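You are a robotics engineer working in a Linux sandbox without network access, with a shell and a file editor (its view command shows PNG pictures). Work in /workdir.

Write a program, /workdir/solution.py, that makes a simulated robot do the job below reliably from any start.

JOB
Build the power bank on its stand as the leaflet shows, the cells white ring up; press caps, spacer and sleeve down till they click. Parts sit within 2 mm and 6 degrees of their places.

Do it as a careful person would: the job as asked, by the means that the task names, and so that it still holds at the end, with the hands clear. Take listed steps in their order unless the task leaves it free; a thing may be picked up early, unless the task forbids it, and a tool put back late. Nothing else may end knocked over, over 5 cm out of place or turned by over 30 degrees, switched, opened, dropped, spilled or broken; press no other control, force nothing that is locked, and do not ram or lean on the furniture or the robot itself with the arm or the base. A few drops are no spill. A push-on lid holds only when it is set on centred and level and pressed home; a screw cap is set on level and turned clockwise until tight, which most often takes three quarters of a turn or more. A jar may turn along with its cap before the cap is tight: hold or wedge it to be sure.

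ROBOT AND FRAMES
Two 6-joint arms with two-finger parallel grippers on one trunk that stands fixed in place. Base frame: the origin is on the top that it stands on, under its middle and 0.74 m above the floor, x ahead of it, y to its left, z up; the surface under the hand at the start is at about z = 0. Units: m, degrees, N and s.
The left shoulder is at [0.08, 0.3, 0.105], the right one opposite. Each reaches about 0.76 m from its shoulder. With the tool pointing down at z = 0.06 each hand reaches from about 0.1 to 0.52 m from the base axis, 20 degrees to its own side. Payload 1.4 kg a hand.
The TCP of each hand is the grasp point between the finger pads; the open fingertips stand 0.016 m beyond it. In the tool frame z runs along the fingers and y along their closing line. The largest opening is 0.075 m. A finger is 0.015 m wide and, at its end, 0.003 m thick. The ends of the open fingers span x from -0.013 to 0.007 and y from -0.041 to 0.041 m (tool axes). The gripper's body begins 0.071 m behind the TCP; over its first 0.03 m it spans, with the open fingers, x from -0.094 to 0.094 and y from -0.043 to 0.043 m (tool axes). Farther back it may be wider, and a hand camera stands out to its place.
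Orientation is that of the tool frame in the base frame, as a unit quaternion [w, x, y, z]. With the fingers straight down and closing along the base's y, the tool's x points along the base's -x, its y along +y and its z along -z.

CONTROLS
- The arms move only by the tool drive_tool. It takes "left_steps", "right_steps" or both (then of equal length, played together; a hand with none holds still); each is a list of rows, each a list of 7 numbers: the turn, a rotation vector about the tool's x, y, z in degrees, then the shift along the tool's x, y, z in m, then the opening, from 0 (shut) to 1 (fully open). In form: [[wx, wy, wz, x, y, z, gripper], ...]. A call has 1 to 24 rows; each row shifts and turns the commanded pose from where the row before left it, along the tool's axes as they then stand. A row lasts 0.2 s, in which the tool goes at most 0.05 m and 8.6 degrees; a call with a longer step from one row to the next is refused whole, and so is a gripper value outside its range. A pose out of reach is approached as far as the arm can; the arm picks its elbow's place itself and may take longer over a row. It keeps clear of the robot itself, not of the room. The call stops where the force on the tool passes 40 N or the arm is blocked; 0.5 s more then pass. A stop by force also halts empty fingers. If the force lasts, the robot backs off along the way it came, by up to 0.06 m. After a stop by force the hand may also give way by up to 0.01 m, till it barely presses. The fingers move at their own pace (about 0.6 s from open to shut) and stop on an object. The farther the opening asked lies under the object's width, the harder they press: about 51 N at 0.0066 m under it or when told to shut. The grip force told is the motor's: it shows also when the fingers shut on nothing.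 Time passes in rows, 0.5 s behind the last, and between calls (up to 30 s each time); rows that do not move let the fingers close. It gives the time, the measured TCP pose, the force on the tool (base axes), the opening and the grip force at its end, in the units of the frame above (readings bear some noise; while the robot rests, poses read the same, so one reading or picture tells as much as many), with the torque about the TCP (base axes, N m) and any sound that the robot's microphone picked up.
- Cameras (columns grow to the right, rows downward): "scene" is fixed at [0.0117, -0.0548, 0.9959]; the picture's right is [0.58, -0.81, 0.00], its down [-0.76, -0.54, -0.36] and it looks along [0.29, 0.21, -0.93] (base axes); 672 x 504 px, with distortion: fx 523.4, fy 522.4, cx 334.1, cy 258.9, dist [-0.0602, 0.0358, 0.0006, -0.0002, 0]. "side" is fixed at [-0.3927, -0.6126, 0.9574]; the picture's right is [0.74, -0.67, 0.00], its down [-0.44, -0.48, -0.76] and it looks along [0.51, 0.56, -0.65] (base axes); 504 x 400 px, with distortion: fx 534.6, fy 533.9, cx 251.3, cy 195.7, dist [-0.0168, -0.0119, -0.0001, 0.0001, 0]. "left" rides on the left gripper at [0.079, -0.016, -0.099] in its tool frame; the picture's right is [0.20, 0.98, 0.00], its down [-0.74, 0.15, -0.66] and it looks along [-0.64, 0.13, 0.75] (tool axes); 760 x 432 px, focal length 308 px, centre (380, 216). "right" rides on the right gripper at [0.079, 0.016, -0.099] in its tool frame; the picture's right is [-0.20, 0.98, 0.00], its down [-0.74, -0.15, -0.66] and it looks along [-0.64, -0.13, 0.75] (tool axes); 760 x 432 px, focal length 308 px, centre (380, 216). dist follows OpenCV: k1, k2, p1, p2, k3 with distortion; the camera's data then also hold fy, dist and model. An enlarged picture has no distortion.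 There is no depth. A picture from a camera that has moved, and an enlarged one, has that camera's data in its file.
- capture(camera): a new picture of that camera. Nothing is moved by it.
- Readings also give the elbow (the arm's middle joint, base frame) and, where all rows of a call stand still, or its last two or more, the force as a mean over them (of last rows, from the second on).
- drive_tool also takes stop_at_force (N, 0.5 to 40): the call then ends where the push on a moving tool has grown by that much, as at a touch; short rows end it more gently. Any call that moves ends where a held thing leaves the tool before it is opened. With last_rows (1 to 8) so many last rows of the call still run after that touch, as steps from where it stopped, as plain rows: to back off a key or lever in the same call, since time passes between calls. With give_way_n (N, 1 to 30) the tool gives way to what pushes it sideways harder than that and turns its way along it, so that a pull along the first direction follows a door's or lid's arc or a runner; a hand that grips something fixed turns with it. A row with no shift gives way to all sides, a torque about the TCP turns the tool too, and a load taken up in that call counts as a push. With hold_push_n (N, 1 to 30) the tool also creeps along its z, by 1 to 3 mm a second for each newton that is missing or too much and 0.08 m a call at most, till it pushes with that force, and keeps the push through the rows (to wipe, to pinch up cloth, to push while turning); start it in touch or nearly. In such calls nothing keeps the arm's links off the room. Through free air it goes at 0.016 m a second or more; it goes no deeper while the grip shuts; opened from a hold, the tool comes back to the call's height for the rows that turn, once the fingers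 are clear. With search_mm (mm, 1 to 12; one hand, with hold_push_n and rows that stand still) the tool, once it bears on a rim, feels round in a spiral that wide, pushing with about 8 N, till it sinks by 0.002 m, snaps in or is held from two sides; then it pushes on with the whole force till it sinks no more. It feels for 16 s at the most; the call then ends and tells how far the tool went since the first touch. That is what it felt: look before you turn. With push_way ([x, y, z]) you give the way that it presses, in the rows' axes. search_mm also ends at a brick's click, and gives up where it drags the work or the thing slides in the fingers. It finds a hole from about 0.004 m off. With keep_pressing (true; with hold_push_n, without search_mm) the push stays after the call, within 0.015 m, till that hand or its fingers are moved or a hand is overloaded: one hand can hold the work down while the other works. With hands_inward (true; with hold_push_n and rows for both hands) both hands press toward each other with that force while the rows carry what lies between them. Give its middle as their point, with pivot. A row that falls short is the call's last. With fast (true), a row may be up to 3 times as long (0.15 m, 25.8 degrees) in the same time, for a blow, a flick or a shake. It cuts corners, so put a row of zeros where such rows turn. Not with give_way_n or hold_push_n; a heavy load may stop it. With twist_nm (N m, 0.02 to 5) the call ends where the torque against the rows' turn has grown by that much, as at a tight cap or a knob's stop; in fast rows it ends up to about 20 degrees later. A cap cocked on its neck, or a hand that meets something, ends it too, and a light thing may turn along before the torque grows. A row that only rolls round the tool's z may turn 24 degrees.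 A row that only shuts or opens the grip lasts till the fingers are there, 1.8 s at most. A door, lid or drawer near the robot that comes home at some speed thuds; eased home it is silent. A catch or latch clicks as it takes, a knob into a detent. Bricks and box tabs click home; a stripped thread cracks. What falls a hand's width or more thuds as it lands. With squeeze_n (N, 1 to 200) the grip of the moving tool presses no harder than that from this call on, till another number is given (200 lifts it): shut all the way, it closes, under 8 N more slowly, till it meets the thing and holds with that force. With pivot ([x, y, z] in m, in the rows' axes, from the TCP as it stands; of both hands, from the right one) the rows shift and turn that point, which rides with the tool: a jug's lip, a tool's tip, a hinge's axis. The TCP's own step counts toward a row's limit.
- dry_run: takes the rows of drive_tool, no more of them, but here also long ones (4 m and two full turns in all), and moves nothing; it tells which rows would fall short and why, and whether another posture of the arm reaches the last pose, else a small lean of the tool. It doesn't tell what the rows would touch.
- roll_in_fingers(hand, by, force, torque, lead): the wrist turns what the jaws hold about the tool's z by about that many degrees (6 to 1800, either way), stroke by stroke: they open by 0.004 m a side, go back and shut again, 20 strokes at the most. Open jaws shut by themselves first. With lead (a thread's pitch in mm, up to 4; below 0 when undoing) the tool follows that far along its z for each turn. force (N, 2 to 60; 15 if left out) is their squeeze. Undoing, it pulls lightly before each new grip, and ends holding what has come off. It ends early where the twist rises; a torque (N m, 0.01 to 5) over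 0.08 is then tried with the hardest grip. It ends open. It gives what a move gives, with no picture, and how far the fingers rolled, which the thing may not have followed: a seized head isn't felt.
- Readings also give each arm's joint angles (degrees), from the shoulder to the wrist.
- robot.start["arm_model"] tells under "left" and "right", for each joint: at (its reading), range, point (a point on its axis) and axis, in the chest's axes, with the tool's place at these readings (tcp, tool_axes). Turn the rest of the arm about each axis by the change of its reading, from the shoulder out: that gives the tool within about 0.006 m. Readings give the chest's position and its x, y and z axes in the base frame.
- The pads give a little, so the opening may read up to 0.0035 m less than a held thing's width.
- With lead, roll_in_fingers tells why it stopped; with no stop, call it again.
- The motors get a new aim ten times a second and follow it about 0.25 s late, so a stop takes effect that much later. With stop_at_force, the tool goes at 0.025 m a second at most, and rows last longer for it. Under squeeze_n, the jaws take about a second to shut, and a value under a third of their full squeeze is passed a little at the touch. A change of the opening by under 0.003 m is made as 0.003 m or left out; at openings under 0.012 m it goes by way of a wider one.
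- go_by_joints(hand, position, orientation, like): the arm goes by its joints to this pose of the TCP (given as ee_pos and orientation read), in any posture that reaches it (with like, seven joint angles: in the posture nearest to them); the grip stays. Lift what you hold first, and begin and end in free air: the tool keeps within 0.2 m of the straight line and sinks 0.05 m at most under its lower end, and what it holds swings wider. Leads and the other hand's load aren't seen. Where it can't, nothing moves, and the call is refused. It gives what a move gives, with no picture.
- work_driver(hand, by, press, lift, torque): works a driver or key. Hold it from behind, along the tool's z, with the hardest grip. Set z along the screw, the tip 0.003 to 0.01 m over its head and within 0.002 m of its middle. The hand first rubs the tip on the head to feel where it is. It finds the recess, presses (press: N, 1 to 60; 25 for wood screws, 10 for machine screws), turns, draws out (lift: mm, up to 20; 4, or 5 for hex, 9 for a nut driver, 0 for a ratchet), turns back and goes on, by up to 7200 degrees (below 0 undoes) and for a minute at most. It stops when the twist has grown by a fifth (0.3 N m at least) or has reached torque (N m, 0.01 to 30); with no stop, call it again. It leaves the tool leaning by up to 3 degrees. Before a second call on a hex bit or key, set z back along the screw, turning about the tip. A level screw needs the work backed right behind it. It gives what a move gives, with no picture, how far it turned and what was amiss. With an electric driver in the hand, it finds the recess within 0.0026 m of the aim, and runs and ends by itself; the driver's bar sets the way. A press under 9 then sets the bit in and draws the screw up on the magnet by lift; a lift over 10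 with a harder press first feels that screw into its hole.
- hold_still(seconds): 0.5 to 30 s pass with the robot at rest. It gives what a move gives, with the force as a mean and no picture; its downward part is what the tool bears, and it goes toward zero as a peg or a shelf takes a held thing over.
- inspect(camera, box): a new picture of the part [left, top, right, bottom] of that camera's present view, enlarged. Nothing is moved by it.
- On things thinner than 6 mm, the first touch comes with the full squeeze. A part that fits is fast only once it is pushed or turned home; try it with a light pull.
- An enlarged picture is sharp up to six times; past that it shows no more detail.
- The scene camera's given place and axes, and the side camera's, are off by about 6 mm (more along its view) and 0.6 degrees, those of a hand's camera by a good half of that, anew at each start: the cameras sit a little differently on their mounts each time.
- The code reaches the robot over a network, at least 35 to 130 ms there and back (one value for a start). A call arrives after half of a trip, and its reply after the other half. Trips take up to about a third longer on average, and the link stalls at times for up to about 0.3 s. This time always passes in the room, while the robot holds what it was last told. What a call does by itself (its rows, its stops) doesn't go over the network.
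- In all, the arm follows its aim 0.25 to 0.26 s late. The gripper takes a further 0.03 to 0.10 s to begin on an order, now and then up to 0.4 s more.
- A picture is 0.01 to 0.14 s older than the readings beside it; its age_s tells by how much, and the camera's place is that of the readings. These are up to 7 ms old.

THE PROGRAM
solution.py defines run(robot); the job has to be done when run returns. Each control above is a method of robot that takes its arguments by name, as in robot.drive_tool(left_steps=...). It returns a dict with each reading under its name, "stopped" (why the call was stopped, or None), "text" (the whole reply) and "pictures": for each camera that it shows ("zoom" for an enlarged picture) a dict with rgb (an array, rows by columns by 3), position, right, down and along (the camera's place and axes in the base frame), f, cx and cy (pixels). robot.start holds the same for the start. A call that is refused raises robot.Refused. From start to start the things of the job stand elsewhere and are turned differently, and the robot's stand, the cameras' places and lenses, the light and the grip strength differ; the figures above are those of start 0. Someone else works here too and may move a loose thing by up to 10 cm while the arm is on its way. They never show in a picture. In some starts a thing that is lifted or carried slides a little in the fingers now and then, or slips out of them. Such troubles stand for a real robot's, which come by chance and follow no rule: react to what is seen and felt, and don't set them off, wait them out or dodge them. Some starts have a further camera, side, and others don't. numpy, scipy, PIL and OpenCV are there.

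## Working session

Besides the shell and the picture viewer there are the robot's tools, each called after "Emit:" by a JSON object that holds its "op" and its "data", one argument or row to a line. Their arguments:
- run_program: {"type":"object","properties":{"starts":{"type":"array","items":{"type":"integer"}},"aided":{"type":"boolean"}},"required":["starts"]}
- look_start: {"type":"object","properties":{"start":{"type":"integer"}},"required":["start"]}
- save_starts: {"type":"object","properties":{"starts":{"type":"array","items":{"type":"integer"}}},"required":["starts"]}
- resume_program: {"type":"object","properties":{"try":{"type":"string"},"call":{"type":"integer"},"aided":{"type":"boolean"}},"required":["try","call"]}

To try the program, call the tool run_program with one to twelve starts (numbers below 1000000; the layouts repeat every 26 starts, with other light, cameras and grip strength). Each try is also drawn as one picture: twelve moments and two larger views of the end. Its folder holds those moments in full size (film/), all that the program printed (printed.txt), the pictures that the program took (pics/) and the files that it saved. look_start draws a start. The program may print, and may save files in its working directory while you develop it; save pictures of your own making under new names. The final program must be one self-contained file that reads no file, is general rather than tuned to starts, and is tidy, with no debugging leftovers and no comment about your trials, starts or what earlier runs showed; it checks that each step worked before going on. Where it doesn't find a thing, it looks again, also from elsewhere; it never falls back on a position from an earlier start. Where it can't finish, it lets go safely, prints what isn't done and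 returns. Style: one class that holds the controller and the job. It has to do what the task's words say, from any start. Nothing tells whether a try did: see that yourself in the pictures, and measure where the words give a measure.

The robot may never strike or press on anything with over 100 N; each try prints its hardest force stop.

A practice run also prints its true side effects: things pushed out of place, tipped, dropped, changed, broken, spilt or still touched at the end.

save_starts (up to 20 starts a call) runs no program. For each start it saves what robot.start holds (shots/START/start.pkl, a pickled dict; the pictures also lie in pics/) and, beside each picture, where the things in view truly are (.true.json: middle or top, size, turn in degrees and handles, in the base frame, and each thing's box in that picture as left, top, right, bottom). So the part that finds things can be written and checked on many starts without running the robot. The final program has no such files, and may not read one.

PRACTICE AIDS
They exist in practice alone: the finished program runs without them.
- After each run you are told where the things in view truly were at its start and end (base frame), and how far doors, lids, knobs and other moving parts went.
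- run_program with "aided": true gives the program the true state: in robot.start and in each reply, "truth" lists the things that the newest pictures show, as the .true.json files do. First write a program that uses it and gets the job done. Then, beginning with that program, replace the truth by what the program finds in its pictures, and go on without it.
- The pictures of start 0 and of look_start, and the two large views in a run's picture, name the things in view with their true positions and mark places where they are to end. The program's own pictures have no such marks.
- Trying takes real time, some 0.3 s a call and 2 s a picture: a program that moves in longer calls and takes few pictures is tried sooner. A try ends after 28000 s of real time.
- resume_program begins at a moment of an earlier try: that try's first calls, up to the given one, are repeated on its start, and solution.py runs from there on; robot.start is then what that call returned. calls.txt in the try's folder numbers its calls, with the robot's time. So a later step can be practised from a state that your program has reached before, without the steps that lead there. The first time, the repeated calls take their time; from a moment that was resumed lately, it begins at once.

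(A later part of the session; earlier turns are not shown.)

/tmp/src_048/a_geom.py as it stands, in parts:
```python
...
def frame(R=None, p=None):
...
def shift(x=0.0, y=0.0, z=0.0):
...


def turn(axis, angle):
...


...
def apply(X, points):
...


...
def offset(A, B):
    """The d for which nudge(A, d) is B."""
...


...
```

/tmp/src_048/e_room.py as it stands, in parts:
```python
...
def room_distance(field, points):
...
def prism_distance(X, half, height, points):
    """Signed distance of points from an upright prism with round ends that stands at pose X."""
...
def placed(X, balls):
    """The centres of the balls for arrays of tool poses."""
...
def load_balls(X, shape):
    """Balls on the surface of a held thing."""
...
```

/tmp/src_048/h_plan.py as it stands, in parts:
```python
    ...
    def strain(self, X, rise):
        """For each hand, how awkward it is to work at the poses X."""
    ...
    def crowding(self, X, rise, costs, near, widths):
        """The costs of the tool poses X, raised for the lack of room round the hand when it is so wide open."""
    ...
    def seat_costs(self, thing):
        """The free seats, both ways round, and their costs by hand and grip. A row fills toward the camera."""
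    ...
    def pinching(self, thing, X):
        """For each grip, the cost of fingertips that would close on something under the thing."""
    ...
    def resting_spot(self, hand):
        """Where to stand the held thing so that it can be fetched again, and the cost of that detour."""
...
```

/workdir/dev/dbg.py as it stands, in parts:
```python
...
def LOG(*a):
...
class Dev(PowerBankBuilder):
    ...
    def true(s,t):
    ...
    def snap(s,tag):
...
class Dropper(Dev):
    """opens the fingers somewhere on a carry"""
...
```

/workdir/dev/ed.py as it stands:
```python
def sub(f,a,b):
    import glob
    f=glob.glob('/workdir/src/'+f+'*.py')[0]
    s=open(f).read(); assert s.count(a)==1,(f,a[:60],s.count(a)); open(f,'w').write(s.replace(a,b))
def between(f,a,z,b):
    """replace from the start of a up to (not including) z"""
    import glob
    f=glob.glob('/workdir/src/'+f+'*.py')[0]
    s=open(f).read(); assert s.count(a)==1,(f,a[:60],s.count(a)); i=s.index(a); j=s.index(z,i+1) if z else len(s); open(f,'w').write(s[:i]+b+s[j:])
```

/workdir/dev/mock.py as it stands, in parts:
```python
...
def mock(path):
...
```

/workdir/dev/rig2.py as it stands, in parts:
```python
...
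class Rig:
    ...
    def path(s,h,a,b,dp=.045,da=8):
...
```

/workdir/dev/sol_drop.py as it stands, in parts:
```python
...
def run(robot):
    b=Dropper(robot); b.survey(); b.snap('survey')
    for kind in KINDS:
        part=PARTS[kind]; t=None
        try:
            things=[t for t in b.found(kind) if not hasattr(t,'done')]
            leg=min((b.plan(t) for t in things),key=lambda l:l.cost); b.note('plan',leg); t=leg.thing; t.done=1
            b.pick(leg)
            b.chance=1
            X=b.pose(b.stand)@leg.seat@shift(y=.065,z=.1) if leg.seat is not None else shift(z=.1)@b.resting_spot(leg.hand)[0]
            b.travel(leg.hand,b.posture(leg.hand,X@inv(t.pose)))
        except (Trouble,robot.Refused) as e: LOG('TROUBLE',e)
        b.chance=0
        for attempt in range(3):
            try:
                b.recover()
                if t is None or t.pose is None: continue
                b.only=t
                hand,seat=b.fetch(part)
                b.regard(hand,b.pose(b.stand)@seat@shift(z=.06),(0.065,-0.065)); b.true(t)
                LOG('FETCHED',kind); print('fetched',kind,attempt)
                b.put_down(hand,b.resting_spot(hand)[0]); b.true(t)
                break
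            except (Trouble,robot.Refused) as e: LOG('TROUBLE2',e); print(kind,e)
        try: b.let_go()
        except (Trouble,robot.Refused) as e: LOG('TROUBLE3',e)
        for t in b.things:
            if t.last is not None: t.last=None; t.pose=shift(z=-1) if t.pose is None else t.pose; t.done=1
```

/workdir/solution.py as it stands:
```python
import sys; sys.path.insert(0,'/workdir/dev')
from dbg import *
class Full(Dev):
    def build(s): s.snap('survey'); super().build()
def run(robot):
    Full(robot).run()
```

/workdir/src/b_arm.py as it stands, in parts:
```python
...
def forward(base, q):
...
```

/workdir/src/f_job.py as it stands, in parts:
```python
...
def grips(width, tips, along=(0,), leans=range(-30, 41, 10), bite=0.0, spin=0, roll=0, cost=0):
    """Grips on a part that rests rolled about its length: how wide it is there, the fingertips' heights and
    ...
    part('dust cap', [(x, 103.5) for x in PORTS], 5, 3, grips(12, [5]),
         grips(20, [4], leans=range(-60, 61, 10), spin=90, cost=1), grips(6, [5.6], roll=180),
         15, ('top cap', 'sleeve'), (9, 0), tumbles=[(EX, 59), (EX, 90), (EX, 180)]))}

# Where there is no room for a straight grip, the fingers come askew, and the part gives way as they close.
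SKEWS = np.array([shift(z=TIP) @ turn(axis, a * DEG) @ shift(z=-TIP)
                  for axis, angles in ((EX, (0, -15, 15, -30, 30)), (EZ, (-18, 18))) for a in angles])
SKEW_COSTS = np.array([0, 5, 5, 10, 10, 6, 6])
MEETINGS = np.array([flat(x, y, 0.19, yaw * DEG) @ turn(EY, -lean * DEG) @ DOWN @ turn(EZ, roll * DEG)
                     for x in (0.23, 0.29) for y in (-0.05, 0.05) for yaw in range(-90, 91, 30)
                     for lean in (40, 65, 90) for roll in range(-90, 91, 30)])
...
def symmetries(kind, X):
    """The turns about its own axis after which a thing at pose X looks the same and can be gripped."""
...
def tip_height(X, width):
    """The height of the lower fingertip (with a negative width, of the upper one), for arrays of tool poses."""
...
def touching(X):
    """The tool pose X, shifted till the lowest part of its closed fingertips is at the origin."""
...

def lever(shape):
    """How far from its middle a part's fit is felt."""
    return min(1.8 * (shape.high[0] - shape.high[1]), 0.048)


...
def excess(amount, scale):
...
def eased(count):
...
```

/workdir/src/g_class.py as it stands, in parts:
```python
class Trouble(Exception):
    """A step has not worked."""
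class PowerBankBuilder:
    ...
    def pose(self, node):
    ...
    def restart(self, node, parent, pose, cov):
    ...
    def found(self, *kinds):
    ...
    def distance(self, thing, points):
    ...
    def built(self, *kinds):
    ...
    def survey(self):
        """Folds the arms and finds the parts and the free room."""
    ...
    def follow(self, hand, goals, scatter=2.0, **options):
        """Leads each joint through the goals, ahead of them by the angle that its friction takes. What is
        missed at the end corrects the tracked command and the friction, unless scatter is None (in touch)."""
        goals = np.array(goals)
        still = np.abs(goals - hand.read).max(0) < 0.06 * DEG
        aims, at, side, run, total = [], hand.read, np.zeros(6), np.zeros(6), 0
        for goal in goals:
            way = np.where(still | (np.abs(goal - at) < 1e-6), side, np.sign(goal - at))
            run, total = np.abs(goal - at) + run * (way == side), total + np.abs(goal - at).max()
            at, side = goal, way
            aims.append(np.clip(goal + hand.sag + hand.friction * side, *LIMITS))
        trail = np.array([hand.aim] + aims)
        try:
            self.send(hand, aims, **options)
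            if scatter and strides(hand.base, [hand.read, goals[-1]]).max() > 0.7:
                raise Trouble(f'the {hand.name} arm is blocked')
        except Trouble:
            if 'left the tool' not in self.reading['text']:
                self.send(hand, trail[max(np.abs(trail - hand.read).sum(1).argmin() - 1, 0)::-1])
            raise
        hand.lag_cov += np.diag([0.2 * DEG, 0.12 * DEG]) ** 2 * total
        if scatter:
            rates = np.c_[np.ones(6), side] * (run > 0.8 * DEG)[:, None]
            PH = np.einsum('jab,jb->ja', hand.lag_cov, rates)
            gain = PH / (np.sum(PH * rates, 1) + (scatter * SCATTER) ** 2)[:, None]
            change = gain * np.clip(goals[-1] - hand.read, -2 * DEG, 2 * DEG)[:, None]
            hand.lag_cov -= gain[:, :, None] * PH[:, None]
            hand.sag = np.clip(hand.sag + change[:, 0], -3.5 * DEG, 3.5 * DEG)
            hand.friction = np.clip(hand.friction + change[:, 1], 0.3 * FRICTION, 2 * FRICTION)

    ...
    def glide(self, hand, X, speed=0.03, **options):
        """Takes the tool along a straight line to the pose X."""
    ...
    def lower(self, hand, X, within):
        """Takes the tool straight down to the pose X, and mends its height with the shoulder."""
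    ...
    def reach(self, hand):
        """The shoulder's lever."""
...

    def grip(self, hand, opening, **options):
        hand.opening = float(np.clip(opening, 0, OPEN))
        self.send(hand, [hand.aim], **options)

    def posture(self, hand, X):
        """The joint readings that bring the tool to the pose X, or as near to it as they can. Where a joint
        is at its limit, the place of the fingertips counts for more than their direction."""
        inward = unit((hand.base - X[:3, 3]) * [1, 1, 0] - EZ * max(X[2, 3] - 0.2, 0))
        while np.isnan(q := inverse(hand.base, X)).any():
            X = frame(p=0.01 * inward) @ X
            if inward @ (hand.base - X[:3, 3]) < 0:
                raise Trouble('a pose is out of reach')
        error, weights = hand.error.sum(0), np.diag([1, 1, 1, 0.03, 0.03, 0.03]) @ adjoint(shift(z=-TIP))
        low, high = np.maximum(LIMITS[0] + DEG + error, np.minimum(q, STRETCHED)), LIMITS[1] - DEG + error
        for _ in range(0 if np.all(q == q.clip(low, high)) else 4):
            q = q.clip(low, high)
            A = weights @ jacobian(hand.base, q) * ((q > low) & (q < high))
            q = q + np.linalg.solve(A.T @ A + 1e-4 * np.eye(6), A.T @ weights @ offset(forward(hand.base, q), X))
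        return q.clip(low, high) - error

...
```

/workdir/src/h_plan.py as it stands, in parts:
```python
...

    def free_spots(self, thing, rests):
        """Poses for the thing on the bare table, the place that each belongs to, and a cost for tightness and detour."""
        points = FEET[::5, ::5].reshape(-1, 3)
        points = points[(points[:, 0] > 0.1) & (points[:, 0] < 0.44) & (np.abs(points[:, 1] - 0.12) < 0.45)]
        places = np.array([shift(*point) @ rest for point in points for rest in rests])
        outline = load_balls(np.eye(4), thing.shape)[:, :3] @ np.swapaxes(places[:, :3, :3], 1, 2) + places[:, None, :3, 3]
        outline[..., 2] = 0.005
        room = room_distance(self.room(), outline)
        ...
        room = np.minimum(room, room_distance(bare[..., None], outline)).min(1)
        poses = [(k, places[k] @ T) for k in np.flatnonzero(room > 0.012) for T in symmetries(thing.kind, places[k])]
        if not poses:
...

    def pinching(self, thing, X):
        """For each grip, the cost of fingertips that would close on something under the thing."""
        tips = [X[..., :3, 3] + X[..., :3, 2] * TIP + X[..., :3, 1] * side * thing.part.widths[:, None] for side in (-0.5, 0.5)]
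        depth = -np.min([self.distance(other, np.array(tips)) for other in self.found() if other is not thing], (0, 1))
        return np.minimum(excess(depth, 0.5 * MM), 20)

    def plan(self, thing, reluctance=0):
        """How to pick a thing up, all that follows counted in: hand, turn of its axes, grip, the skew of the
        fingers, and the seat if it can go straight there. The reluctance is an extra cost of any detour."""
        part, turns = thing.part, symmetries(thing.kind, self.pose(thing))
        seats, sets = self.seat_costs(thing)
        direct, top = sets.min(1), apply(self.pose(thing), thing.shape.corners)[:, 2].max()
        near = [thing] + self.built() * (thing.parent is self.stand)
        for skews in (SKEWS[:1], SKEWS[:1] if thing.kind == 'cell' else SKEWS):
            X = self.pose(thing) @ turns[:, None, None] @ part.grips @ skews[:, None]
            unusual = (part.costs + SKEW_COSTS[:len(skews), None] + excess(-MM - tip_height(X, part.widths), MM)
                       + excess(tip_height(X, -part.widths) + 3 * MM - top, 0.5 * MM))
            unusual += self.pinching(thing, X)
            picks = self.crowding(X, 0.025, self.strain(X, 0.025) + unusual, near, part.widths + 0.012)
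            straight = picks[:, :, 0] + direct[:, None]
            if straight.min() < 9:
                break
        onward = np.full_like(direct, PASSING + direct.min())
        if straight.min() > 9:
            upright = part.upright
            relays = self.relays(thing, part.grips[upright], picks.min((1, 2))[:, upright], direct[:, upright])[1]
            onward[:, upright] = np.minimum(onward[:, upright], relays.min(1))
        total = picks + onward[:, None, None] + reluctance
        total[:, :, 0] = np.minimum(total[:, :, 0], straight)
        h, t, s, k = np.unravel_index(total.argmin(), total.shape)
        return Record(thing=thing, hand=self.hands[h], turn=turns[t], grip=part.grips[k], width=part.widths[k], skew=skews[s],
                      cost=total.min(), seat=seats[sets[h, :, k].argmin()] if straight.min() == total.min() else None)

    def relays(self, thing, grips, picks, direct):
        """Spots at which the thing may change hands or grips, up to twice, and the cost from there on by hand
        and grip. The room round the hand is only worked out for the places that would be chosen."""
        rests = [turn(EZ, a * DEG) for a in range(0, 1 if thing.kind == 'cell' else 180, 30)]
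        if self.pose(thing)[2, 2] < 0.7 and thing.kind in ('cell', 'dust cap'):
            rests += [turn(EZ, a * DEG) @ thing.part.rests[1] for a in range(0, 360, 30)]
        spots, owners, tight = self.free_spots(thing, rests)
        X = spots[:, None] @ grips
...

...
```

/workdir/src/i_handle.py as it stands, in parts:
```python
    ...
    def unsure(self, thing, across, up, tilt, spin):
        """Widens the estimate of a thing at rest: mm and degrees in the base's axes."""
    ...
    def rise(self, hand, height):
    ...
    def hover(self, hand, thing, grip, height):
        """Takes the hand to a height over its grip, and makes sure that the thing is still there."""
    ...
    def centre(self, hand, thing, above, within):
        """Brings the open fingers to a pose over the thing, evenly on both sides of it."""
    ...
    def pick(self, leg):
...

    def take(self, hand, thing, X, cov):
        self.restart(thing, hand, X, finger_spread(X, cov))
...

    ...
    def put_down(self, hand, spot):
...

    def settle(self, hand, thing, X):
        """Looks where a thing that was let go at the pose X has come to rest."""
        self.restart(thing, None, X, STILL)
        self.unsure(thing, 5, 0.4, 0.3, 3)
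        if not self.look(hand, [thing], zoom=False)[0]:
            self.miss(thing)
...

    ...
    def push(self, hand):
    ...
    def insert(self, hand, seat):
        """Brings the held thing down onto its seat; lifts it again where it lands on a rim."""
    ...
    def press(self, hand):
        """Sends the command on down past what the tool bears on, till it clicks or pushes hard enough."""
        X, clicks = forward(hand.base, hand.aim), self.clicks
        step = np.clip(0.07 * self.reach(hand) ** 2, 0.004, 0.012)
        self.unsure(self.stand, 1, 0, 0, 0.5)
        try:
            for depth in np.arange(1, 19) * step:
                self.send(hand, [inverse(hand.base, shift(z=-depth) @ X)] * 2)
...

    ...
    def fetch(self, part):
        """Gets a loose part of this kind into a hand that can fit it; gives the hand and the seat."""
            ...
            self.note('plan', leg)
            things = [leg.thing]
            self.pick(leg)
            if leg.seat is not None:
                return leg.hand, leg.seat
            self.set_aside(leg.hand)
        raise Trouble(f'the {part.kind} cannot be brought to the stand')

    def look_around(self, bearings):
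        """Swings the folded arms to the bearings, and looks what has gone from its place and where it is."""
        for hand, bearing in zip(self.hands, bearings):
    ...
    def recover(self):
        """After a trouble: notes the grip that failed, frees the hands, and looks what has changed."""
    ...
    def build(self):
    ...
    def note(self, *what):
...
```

```bash
cd /workdir; python3 - <<'E'
import sys; sys.path.insert(0,'dev')
from ed import *
sub('g',".max() > 0.7:\n                raise Trouble(f'the {hand.name} arm is blocked')",".max() > 0.8:\n                raise Trouble(f'the {hand.name} arm is blocked')")
sub('g',"""            if inward @ (hand.base - X[:3, 3]) < 0:
""","""            if not inward @ (hand.base - X[:3, 3]) > 0:
""")
between('h',"    def pinching(","    def relays(",'''    def pinching(self, thing, X):
        """For each grip, the cost of fingertips that would close on something under the thing."""
        tips = X[..., :3, 3] + X[..., :3, 2] * TIP + np.multiply.outer([-0.5, 0.5], X[..., :3, 1] * thing.part.widths[:, None])
        depth = -np.min([self.distance(other, tips) for other in self.found() if other is not thing], (0, 1))
        return np.minimum(excess(depth, 0.5 * MM), 20)

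    def pick_costs(self, thing, poses, skews):
        """How awkward it is to pick the thing up, by hand, pose of the thing, skew of the fingers and grip."""
        part, top = thing.part, apply(self.pose(thing), thing.shape.corners)[:, 2].max()
        X = poses[:, None, None] @ part.grips @ SKEWS[:skews, None]
        costs = self.strain(X, 0.025) + part.costs + SKEW_COSTS[:skews, None] + self.pinching(thing, X)
        costs += excess(-MM - tip_height(X, part.widths), MM) + excess(tip_height(X, -part.widths) + 3 * MM - top, 0.5 * MM)
        return self.crowding(X, 0.025, costs, [thing] + self.built() * (thing.parent is self.stand), part.widths + 0.012)

    def plan(self, thing, reluctance=0):
        """How to pick a thing up, all that follows counted in: hand, turn of its axes, grip, the skew of the
        fingers, and the seat if it can go straight there. The reluctance is an extra cost of any detour."""
        part, turns = thing.part, symmetries(thing.kind, self.pose(thing))
        seats, sets = self.seat_costs(thing)
        direct = sets.min(1)
        for skews in (1, 1 if thing.kind == 'cell' else len(SKEWS)):
            picks = self.pick_costs(thing, self.pose(thing) @ turns, skews)
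            straight = picks[:, :, 0] + direct[:, None]
            if straight.min() < 9:
                break
        onward = np.full_like(direct, PASSING + direct.min())
        if straight.min() > 9:
            upright = part.upright
            relays = self.relays(thing, part.grips[upright], picks.min((1, 2))[:, upright], direct[:, upright])[1]
            onward[:, upright] = np.minimum(onward[:, upright], relays.min(1))
        total = picks + onward[:, None, None] + reluctance
        total[:, :, 0] = np.minimum(total[:, :, 0], straight)
        h, t, s, k = np.unravel_index(total.argmin(), total.shape)
        return Record(thing=thing, hand=self.hands[h], turn=turns[t], grip=part.grips[k], width=part.widths[k],
                      skew=SKEWS[s], cost=total.min(), effort=picks[h, t, s, k],
                      seat=seats[sets[h, :, k].argmin()] if straight.min() == total.min() else None)

    def way_out(self, thing):
        """How to drag a thing under the fingertips to where it is easier to grip: the cost, that grip
        counted in, the hand, its pose on the thing, and the shift."""
        X = self.pose(thing)
        corners, turns = apply(X, thing.shape.corners), symmetries(thing.kind, X)
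        if corners[:, 2].min() > 3 * MM or corners[:, 2].max() > 0.03:
            return np.inf, None, None, None
        touches = frame(p=corners[corners[:, 2] > corners[:, 2].max() - 2 * MM].mean(0)) @ TOUCHES
        starts = self.crowding(touches, 0.03, self.strain(touches, 0.03), [thing], 2 * MM)
        chosen = np.argsort(starts.min(0))[:40]
        ends = PULLS[:, None] @ touches[chosen]
        costs = starts[:, None, chosen] + self.crowding(ends, 0.03, self.strain(ends, 0.03), [thing], 2 * MM)
        picks = self.pick_costs(thing, (PULLS[:, None] @ X @ turns).reshape(-1, 4, 4), 1)
        way = np.array([frame(p=share * pull[:3, 3]) @ X for pull in PULLS for share in (0, 0.4, 0.7, 1)])
        room = self.table_room(thing, way).reshape(len(PULLS), -1)
        costs += (picks.reshape(2, len(PULLS), -1).min((0, 2))
                  + excess(np.minimum(room[:, 0], 0.008) - room.min(1), 2 * MM) + excess(0.02 - room[:, -1], 0.01))[:, None]
        h, p, k = np.unravel_index(costs.argmin(), costs.shape)
        return costs.min(), self.hands[h], inv(X) @ touches[chosen[k]], PULLS[p]

''')
between('h',"    def free_spots(","        poses = [(k, places",'''    def table_room(self, thing, places):
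        """How much bare table the thing has round it at each of the poses."""
        outline = placed(places, load_balls(np.eye(4), thing.shape))
        outline[..., 2] = 0.005
        bare = distance_transform_edt(~binary_opening(self.cards, np.ones((3, 3)))) * GRID
        room = np.minimum(room_distance(self.room(), outline), room_distance(bare[..., None], outline))
        for X, radius, _ in FIXTURES:
            room = np.minimum(room, prism_distance(X, (radius, radius), 1, outline) - 0.04)
        for other in self.found():
            if other is not thing:
                margin = 0.01 * (other.shape.high[2] > 0.05 or other is self.stand)
                room = np.minimum(room, self.distance(other, outline) - margin)
        return room.min(1)

    def free_spots(self, thing, rests):
        """Poses for the thing on the bare table, the place that each belongs to, and a cost for tightness and detour."""
        points = FEET[::5, ::5].reshape(-1, 3)
        points = points[(points[:, 0] > 0.1) & (points[:, 0] < 0.44) & (np.abs(points[:, 1] - 0.12) < 0.45)]
        places = np.array([shift(*point) @ rest for point in points for rest in rests])
        room = self.table_room(thing, places)
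''')
between('f',"# Where there is no room for a straight grip","MEETINGS =",'''# Where there is no room for a straight grip, the fingers come askew, and the part gives way as they close.
SKEW_ANGLES = np.array([*itertools.product((0, -15, 15), (0, -18, 18)), (-30, 0), (30, 0)])
SKEWS = np.array([shift(z=TIP) @ turn(EX, a) @ turn(EZ, b) @ shift(z=-TIP) for a, b in SKEW_ANGLES * DEG])
SKEW_COSTS = np.abs(SKEW_ANGLES).sum(1) / 3
PULLS = np.array([frame(p=rot(EZ * a * DEG) @ EX * length) for a in range(0, 360, 30) for length in (0.05, 0.08)])
''')
sub('f',"""def lever(shape):""","""TOUCHES = np.array([touching(turn(EZ, yaw * DEG) @ turn(EY, lean * DEG) @ turn(EX, roll * DEG) @ DOWN)
                    for yaw in range(0, 360, 15) for lean in (-25, -12, 0, 12, 25) for roll in (-25, -12, 0, 12, 25)])


def lever(shape):""")
sub('i',"""    def take(self, hand""",'''    def drag(self, hand, thing, touch, pull):
        """Presses the closed fingertips lightly on a thing, and pulls it over the table."""
        hand.opening = 0.0
        self.hover(hand, thing, touch, 0.035)
        self.centre(hand, thing, lambda: shift(z=0.015) @ self.pose(thing) @ touch, 0.002)
        X = self.pose(thing) @ touch
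        self.lower(hand, shift(z=0.002) @ X, 0.01)
        for goal in (X, pull @ X):
            self.glide(hand, shift(z=-self.give(hand)) @ goal, 0.015, scatter=None, depth=self.give(hand))
        moved = (self.pose(hand) - X)[:2, 3]
        self.note('dragged', offset(pull @ X, self.pose(hand)), self.push(hand) / 1000)
        self.rise(hand, 0.035)
        self.grip(hand, 0.045)
        thing.strayed = True
        self.settle(hand, thing, shift(*moved) @ self.pose(thing), 10)

    def take(self, hand''')
sub('i',"""            self.glide(hand, shift(z=-self.give(hand)) @ goal, 0.015, scatter=None, depth=self.give(hand))
""","""            self.glide(hand, shift(z=-self.give(hand)) @ goal, 0.015, scatter=None, start=shift(z=-self.give(hand)) @ X)
""")
sub('i',"""        for goal in (X, pull @ X):
            self.glide(hand, shift(z=-self.give(hand)) @ goal, 0.015, scatter=None, start=shift(z=-self.give(hand)) @ X)
""","""        pressed = shift(z=-self.give(hand)) @ X
        self.glide(hand, pressed, 0.012, scatter=None)
        self.follow(hand, [self.posture(hand, frame(p=share * pull[:3, 3]) @ pressed) for share in eased(24)], None)
""")
sub('i',"""    def settle(self, hand, thing, X):
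        \"\"\"Looks where a thing that was let go at the pose X has come to rest.\"\"\"
        self.restart(thing, None, X, STILL)
        self.unsure(thing, 5, 0.4, 0.3, 3)
""","""    def settle(self, hand, thing, X, doubt=5):
        \"\"\"Looks where a thing that was let go at the pose X has come to rest, within some mm and degrees of it.\"\"\"
        self.restart(thing, None, X, STILL)
        self.unsure(thing, doubt, 0.4, 0.3, doubt - 2)
""")
sub('i',"""        X, clicks = forward(hand.base, hand.aim), self.clicks
        step = np.clip(0.07 * self.reach(hand) ** 2, 0.004, 0.012)
""","""        X, clicks = forward(hand.base, hand.aim), self.clicks
""")
sub('i',"np.arange(1, 19) * step:","np.arange(1, 19) * self.give(hand):")
sub('g',"""    def grip(self, hand, opening""",'''    def give(self, hand):
        """How far the command has to lie under what the tool bears on for a push of a few newtons."""
        return np.clip(0.07 * self.reach(hand) ** 2, 0.004, 0.012)

    def grip(self, hand, opening''')
sub('i',"""            things = [leg.thing]
            self.pick(leg)
""","""            things = [leg.thing]
            if leg.effort > 18:
                cost, hand, touch, pull = self.way_out(leg.thing)
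                self.note('WAYOUT', leg.effort / 1000, cost / 1000, hand and hand.name, pull is not None and pull[:3, 3])
                if cost + 8 + reluctance < leg.effort:
                    self.drag(hand, leg.thing, touch, pull)
                    continue
            self.pick(leg)
""")
sub('f',"""         grips(20, [4], leans=range(-60, 61, 10), spin=90, cost=1), grips(6""","""         grips(12, [3]) + grips(20, [4], leans=range(-60, 61, 10), spin=90, cost=1), grips(6""")
E
export OMP_NUM_THREADS=1; cat > /tmp/a.py <<'E'
import sys; sys.path.insert(0,'/workdir/dev')
from mock import *
b=mock('/workdir/runs/048_start57/state_dustcap1.pkl'); t0=time.time()
b.build(); print(time.time()-t0)
E
python3 /tmp/a.py; grep -vE "observe|align|misfit" /tmp/mock.log | cut -c1-170 | head -30
```

```text
1.8201394081115723
0 PLAN dust cap [119 268 0] tilt 0 left w12 skew [-30 0] tip [0 0 4] lean -10 roll 29 cost 49.6 aside
0 WAYOUT 42.30 10.57 right [40 -69 0]
0 route left 0.0 [-9 -3 16 60 -8 13 60 -8 13]
2    mv l 32 t713 d [69.0 -5.3 -3.4 3.9 -20.8 -84.3] miss [0.20 0.48 0.26 -0.44 -0.20 0.00] F [0.4 0.0 -1.1]
2 route right 0.0 [-60 -7 12 74 51 -38 74 51 -38]
4    mv r 37 t720 d [134.8 58.4 -50.4 -25.9 12.2 65.3] miss [-0.17 0.11 -0.05 0.04 -0.04 0.01] F [0.3 0.4 0.5]
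6    mv r 7 t722 d [1.5 7.2 -4.9 -2.6 -0.5 1.2] miss [-0.09 0.04 0.02 -0.02 0.06 -0.03] F [0.3 0.4 0.5]
8    mv r 6 t723 d [0.1 -0.0 2.9 -2.9 -0.1 0.0] miss [0.01 0.04 -0.03 0.03 0.06 -0.03] F [0.3 0.4 0.5]
8 lowered [0.28 -0.01 0.15 0.00 0.07 -0.04]
9    mv r 8 t725 d [-0.0 0.2 2.7 -3.0 -0.1 0.0] miss [0.01 -0.03 -0.02 -0.02 0.06 -0.03] F [0.3 0.4 0.5]
10    mv r 24 t729 d [-6.8 -14.6 26.3 -10.2 2.4 -6.5] miss [-0.18 0.11 -0.01 -0.03 0.06 -0.04] F [0.3 0.4 0.5]
10 dragged [-1.25 -6.06 11.29 0.03 0.02 0.14] 0.50
11    mv r 7 t731 d [-1.1 -4.6 0.3 4.5 0.4 -1.0] miss [-0.12 0.09 -0.01 0.06 0.02 0.05] F [0.3 0.4 0.5]
13 PLAN dust cap [161 199 0] tilt 0 left w12 skew [0 0] tip [0 0 5] lean -0 roll -0 cost 0.5 seat -26/-1
13 route right 0.0 [67 40 -11 -60 -8 13 -60 -8 13]
15    mv r 33 t738 d [-127.4 -47.7 23.7 40.1 -14.5 -59.4] miss [-0.10 0.08 -0.04 -0.04 -0.00 -0.00] F [0.3 0.4 0.5]
15 route left 0.0 [60 -10 7 -37 -20 44 -37 -20 44]
16    mv l 18 t741 d [-96.8 -12.1 31.0 -16.9 -0.3 -28.1] miss [-0.13 0.28 0.19 -0.56 -0.09 0.08] F [0.4 0.0 -1.1]
18    mv l 5 t742 d [0.1 1.6 5.5 -7.0 0.1 -0.1] miss [0.07 -0.44 0.13 -0.18 0.31 -0.02] F [0.4 0.0 -1.1]
20    mv l 7 t744 d [-0.1 2.0 2.7 -4.2 -0.3 0.0] miss [-0.03 -0.18 0.08 -0.10 -0.09 -0.02] F [0.4 0.0 -1.1]
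20 lowered [0.02 -0.38 -0.06 0.17 -0.12 0.01]
21 width dust cap 12.00
22    mv l 6 t745 d [0.0 -2.2 -4.5 6.8 0.0 0.0] miss [-0.00 0.13 0.13 0.04 -0.00 -0.00] F [0.4 0.0 -1.1]
22 route left 0.0 [-39 -8 26 -10 -18 20 -10 -18 20]
24    mv l 28 t751 d [27.1 0.8 -28.0 26.1 0.4 111.1] miss [0.11 0.10 0.13 0.00 0.40 0.44] F [0.4 0.0 -1.1]
27    mv l 16 t754 d [2.2 11.5 -3.5 -9.8 -0.7 2.0] miss [-0.02 -0.14 -0.02 -0.06 0.37 0.03] F [0.4 0.0 -1.1]
29    mv l 13 t756 d [0.0 0.0 0.0 0.0 -0.3 -0.5] miss [0.00 0.00 0.00 0.00 0.03 0.10] F [0.4 0.0 -1.1]
31    mv l 8 t758 d [0.0 3.6 0.0 0.0 0.0 0.0] miss [0.00 0.01 0.00 0.00 0.00 0.00] F [0.4 0.0 -1.1]
35    mv l 6 t760 d [0.0 0.3 -5.7 5.5 0.0 0.0] miss [-0.01 -0.06 0.04 0.02 -0.00 -0.01] F [0.4 0.0 -1.1]
38    mv l 4 t761 d [-0.1 -0.9 2.9 -2.7 -0.1 0.3] miss [-0.01 0.10 0.07 -0.07 -0.23 0.04] F [0.4 0.0 -1.1]
```

```bash
cd /workdir; cat > dev/sol_part.py <<'E'
import sys; sys.path.insert(0,'/workdir/dev')
from dbg import *
def run(robot):
    b=Dropper(robot); b.survey(); b.snap('survey')
    caps=b.found('dust cap'); t=min(caps,key=lambda t:np.linalg.norm(b.pose(t)[:3,3]-BASES['left']))
    if np.linalg.norm(b.pose(t)[:3,3]-BASES['left'])>.09: t=b.found('sleeve')[0]
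    b.only=t
    for attempt in range(3):
        try:
            if attempt: b.recover()
            if t.pose is None: continue
            hand,seat=b.fetch(t.part); b.true(t); print('fetched',t.kind,attempt)
            b.put_down(hand,b.resting_spot(hand)[0]); break
        except (Trouble,robot.Refused) as e: LOG('TROUBLE2',e); print(e)
E
cp dev/sol_part.py solution.py
```

```text
(no output)
```

Emit:
{"op": "run_program", "data": {
  "starts": [5,31,8,34],
  "aided": true
}}

```text
start 5: the program ran to its end; ended at 208 s after 145 calls; force stops 0; side effects: none; picture: runs/049_start5/film.png
truly, at the start (base frame, m): steel assembly stand middle [0.318, 0.335, 0.009], turned -91.0 degrees; copper contact plate middle [0.286, 0.569, 0.015], turned -87.0 degrees; purple round cell middle [0.171, 0.199, 0.033], turned -99.0 degrees; purple round cell middle [0.305, 0.218, 0.033], turned 109.0 degrees; purple round cell middle [0.231, 0.149, 0.033], turned 70.0 degrees; purple round cell middle [0.312, 0.041, 0.033], turned 33.0 degrees; purple round cell middle [0.438, 0.341, 0.033], turned -170.0 degrees; red cell bridge middle [0.097, 0.527, 0.008], turned 76.0 degrees; green charger board middle [0.397, 0.576, 0.018], turned -87.0 degrees; black foot cap middle [0.23, 0.566, 0.018], turned -87.0 degrees; white cell spacer middle [0.158, 0.018, 0.011], turned -1.0 degrees; blue metal sleeve middle [0.474, 0.081, 0.015], turned 163.0 degrees; grey top cap middle [0.167, 0.395, 0.004], turned 63.0 degrees; orange dust cap middle [0.239, 0.377, 0.005], turned -22.0 degrees; orange dust cap middle [0.123, 0.267, 0.005], turned 173.0 degrees; teal phone back middle [0.324, -0.19, 0.031], turned -90.0 degrees
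truly, at the end (base frame, m): steel assembly stand middle [0.318, 0.335, 0.009], turned -91.0 degrees; copper contact plate middle [0.286, 0.569, 0.015], turned -87.0 degrees; purple round cell middle [0.202, 0.185, 0.009], turned -113.0 degrees; purple round cell middle [0.305, 0.218, 0.033], turned 109.0 degrees; purple round cell middle [0.231, 0.149, 0.033], turned 70.0 degrees; purple round cell middle [0.312, 0.041, 0.033], turned 33.0 degrees; purple round cell middle [0.438, 0.341, 0.033], turned -170.0 degrees; red cell bridge middle [0.097, 0.527, 0.008], turned 76.0 degrees; green charger board middle [0.397, 0.576, 0.018], turned -87.0 degrees; black foot cap middle [0.23, 0.566, 0.018], turned -87.0 degrees; white cell spacer middle [0.158, 0.018, 0.011], turned -1.0 degrees; blue metal sleeve middle [0.474, 0.081, 0.015], turned 163.0 degrees; grey top cap middle [0.167, 0.395, 0.004], turned 63.0 degrees; orange dust cap middle [0.239, 0.377, 0.005], turned -22.0 degrees; orange dust cap middle [0.127, 0.27, 0.005], turned 155.0 degrees; black cell holder middle [0.354, 0.155, 0.008], turned -90.0 degrees
the dust cap is not where it was set down
the dust cap is not where it was set down
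the dust cap is not where it was set down

start 31: the program ran to its end; ended at 116 s after 109 calls; force stops 0; side effects: none; picture: runs/049_start31/film.png
truly, at the start (base frame, m): steel assembly stand middle [0.318, 0.335, 0.009], turned -91.0 degrees; copper contact plate middle [0.286, 0.569, 0.015], turned -87.0 degrees; purple round cell middle [0.171, 0.199, 0.033], turned -99.0 degrees; purple round cell middle [0.305, 0.218, 0.033], turned 109.0 degrees; purple round cell middle [0.231, 0.149, 0.033], turned 70.0 degrees; purple round cell middle [0.312, 0.041, 0.033], turned 33.0 degrees; purple round cell middle [0.438, 0.341, 0.033], turned -170.0 degrees; red cell bridge middle [0.097, 0.527, 0.008], turned 76.0 degrees; green charger board middle [0.397, 0.576, 0.018], turned -87.0 degrees; black foot cap middle [0.23, 0.566, 0.018], turned -87.0 degrees; white cell spacer middle [0.158, 0.018, 0.011], turned -1.0 degrees; blue metal sleeve middle [0.474, 0.081, 0.015], turned 163.0 degrees; grey top cap middle [0.167, 0.395, 0.004], turned 63.0 degrees; orange dust cap middle [0.239, 0.377, 0.005], turned -22.0 degrees; orange dust cap middle [0.123, 0.267, 0.005], turned 173.0 degrees; teal phone back middle [0.324, -0.19, 0.031], turned -90.0 degrees
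truly, at the end (base frame, m): steel assembly stand middle [0.318, 0.335, 0.009], turned -91.0 degrees; copper contact plate middle [0.286, 0.569, 0.015], turned -87.0 degrees; purple round cell middle [0.171, 0.199, 0.033], turned -99.0 degrees; purple round cell middle [0.305, 0.218, 0.033], turned 109.0 degrees; purple round cell middle [0.231, 0.149, 0.033], turned 70.0 degrees; purple round cell middle [0.312, 0.041, 0.033], turned 33.0 degrees; purple round cell middle [0.438, 0.341, 0.033], turned -170.0 degrees; red cell bridge middle [0.097, 0.527, 0.008], turned 76.0 degrees; green charger board middle [0.397, 0.576, 0.018], turned -87.0 degrees; black foot cap middle [0.23, 0.566, 0.018], turned -87.0 degrees; white cell spacer middle [0.158, 0.018, 0.011], turned -1.0 degrees; blue metal sleeve middle [0.474, 0.081, 0.015], turned 163.0 degrees; grey top cap middle [0.167, 0.395, 0.004], turned 63.0 degrees; orange dust cap middle [0.239, 0.377, 0.005], turned -22.0 degrees; orange dust cap middle [0.232, 0.218, 0.005], turned 59.0 degrees; black cell holder middle [0.354, 0.155, 0.008], turned -90.0 degrees
fetched dust cap 0

start 8: the program ran to its end; ended at 116 s after 79 calls; force stops 0; side effects: none; picture: runs/049_start8/film.png
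truly, at the start (base frame, m): steel assembly stand middle [0.333, 0.049, 0.009], turned -94.0 degrees; copper contact plate middle [0.297, 0.247, 0.015], turned -95.0 degrees; purple round cell middle [-0.005, -0.161, 0.033], turned -149.0 degrees; purple round cell middle [0.153, -0.16, 0.033], turned -177.0 degrees; purple round cell middle [0.276, -0.065, 0.033], turned 93.0 degrees; purple round cell middle [0.141, 0.006, 0.033], turned 80.0 degrees; purple round cell middle [0.446, -0.124, 0.033], turned 169.0 degrees; red cell bridge middle [0.361, 0.216, 0.013], turned 78.0 degrees; green charger board middle [0.409, 0.238, 0.018], turned -95.0 degrees; black foot cap middle [0.241, 0.252, 0.018], turned -95.0 degrees; white cell spacer middle [0.442, -0.025, 0.011], turned -117.0 degrees; blue metal sleeve middle [0.193, -0.277, 0.015], turned 87.0 degrees; grey top cap middle [0.294, -0.188, 0.004], turned -88.0 degrees; orange dust cap middle [0.216, 0.065, 0.005], turned 85.0 degrees; orange dust cap middle [0.182, 0.052, 0.005], turned -18.0 degrees; long parts board middle [0.325, 0.245, 0.007], turned -95.0 degrees
truly, at the end (base frame, m): steel assembly stand middle [0.333, 0.049, 0.009], turned -94.0 degrees; copper contact plate middle [0.297, 0.247, 0.015], turned -95.0 degrees; purple round cell middle [-0.005, -0.161, 0.033], turned -149.0 degrees; purple round cell middle [0.153, -0.16, 0.033], turned -177.0 degrees; purple round cell middle [0.276, -0.065, 0.033], turned 93.0 degrees; purple round cell middle [0.141, 0.006, 0.033], turned 80.0 degrees; purple round cell middle [0.446, -0.124, 0.033], turned 169.0 degrees; red cell bridge middle [0.361, 0.216, 0.013], turned 78.0 degrees; green charger board middle [0.409, 0.238, 0.018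], turned -95.0 degrees; black foot cap middle [0.241, 0.252, 0.018], turned -95.0 degrees; white cell spacer middle [0.442, -0.025, 0.011], turned -117.0 degrees; blue metal sleeve middle [0.163, -0.059, 0.043], turned 29.0 degrees; grey top cap middle [0.294, -0.188, 0.004], turned -88.0 degrees; orange dust cap middle [0.216, 0.065, 0.005], turned 85.0 degrees; orange dust cap middle [0.182, 0.052, 0.005], turned -18.0 degrees; teal phone back middle [0.324, -0.49, 0.031], turned -90.0 degrees
fetched sleeve 0

start 34: the program ran to its end; ended at 112 s after 78 calls; force stops 0; side effects: none; picture: runs/049_start34/film.png
truly, at the start (base frame, m): steel assembly stand middle [0.333, 0.049, 0.009], turned -94.0 degrees; copper contact plate middle [0.297, 0.247, 0.015], turned -95.0 degrees; purple round cell middle [-0.005, -0.161, 0.033], turned -149.0 degrees; purple round cell middle [0.153, -0.16, 0.033], turned -177.0 degrees; purple round cell middle [0.276, -0.065, 0.033], turned 93.0 degrees; purple round cell middle [0.141, 0.006, 0.033], turned 80.0 degrees; purple round cell middle [0.446, -0.124, 0.033], turned 169.0 degrees; red cell bridge middle [0.361, 0.216, 0.013], turned 78.0 degrees; green charger board middle [0.409, 0.238, 0.018], turned -95.0 degrees; black foot cap middle [0.241, 0.252, 0.018], turned -95.0 degrees; white cell spacer middle [0.442, -0.025, 0.011], turned -117.0 degrees; blue metal sleeve middle [0.193, -0.277, 0.015], turned 87.0 degrees; grey top cap middle [0.294, -0.188, 0.004], turned -88.0 degrees; orange dust cap middle [0.216, 0.065, 0.005], turned 85.0 degrees; orange dust cap middle [0.182, 0.052, 0.005], turned -18.0 degrees; long parts board middle [0.325, 0.245, 0.007], turned -95.0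 degrees
truly, at the end (base frame, m): steel assembly stand middle [0.333, 0.049, 0.009], turned -94.0 degrees; copper contact plate middle [0.297, 0.247, 0.015], turned -95.0 degrees; purple round cell middle [-0.005, -0.161, 0.033], turned -149.0 degrees; purple round cell middle [0.153, -0.16, 0.033], turned -177.0 degrees; purple round cell middle [0.276, -0.065, 0.033], turned 93.0 degrees; purple round cell middle [0.141, 0.006, 0.033], turned 80.0 degrees; purple round cell middle [0.446, -0.124, 0.033], turned 169.0 degrees; red cell bridge middle [0.361, 0.216, 0.013], turned 78.0 degrees; green charger board middle [0.409, 0.238, 0.018], turned -95.0 degrees; black foot cap middle [0.241, 0.252, 0.018], turned -95.0 degrees; white cell spacer middle [0.442, -0.025, 0.011], turned -117.0 degrees; blue metal sleeve middle [0.164, -0.062, 0.043], turned 29.0 degrees; grey top cap middle [0.294, -0.188, 0.004], turned -88.0 degrees; orange dust cap middle [0.216, 0.065, 0.005], turned 85.0 degrees; orange dust cap middle [0.182, 0.052, 0.005], turned -18.0 degrees; teal phone back middle [0.324, -0.49, 0.031], turned -90.0 degrees
fetched sleeve 0
```

```bash
cd /workdir; ls; wc -l src/*.py; cat dev/sol_part.py
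```

```text
dev
pics
runs
shots
solution.py
src
start0
v
   129 src/a_geom.py
    82 src/b_arm.py
    54 src/c_shapes.py
   393 src/d_vision.py
   105 src/e_room.py
   202 src/f_job.py
   692 src/g_class.py
   213 src/h_plan.py
   561 src/i_handle.py
  2431 total
import sys; sys.path.insert(0,'/workdir/dev')
from dbg import *
def run(robot):
    b=Dropper(robot); b.survey(); b.snap('survey')
    caps=b.found('dust cap'); t=min(caps,key=lambda t:np.linalg.norm(b.pose(t)[:3,3]-BASES['left']))
    if np.linalg.norm(b.pose(t)[:3,3]-BASES['left'])>.09: t=b.found('sleeve')[0]
    b.only=t
    for attempt in range(3):
        try:
            if attempt: b.recover()
            if t.pose is None: continue
            hand,seat=b.fetch(t.part); b.true(t); print('fetched',t.kind,attempt)
            b.put_down(hand,b.resting_spot(hand)[0]); break
        except (Trouble,robot.Refused) as e: LOG('TROUBLE2',e); print(e)
```

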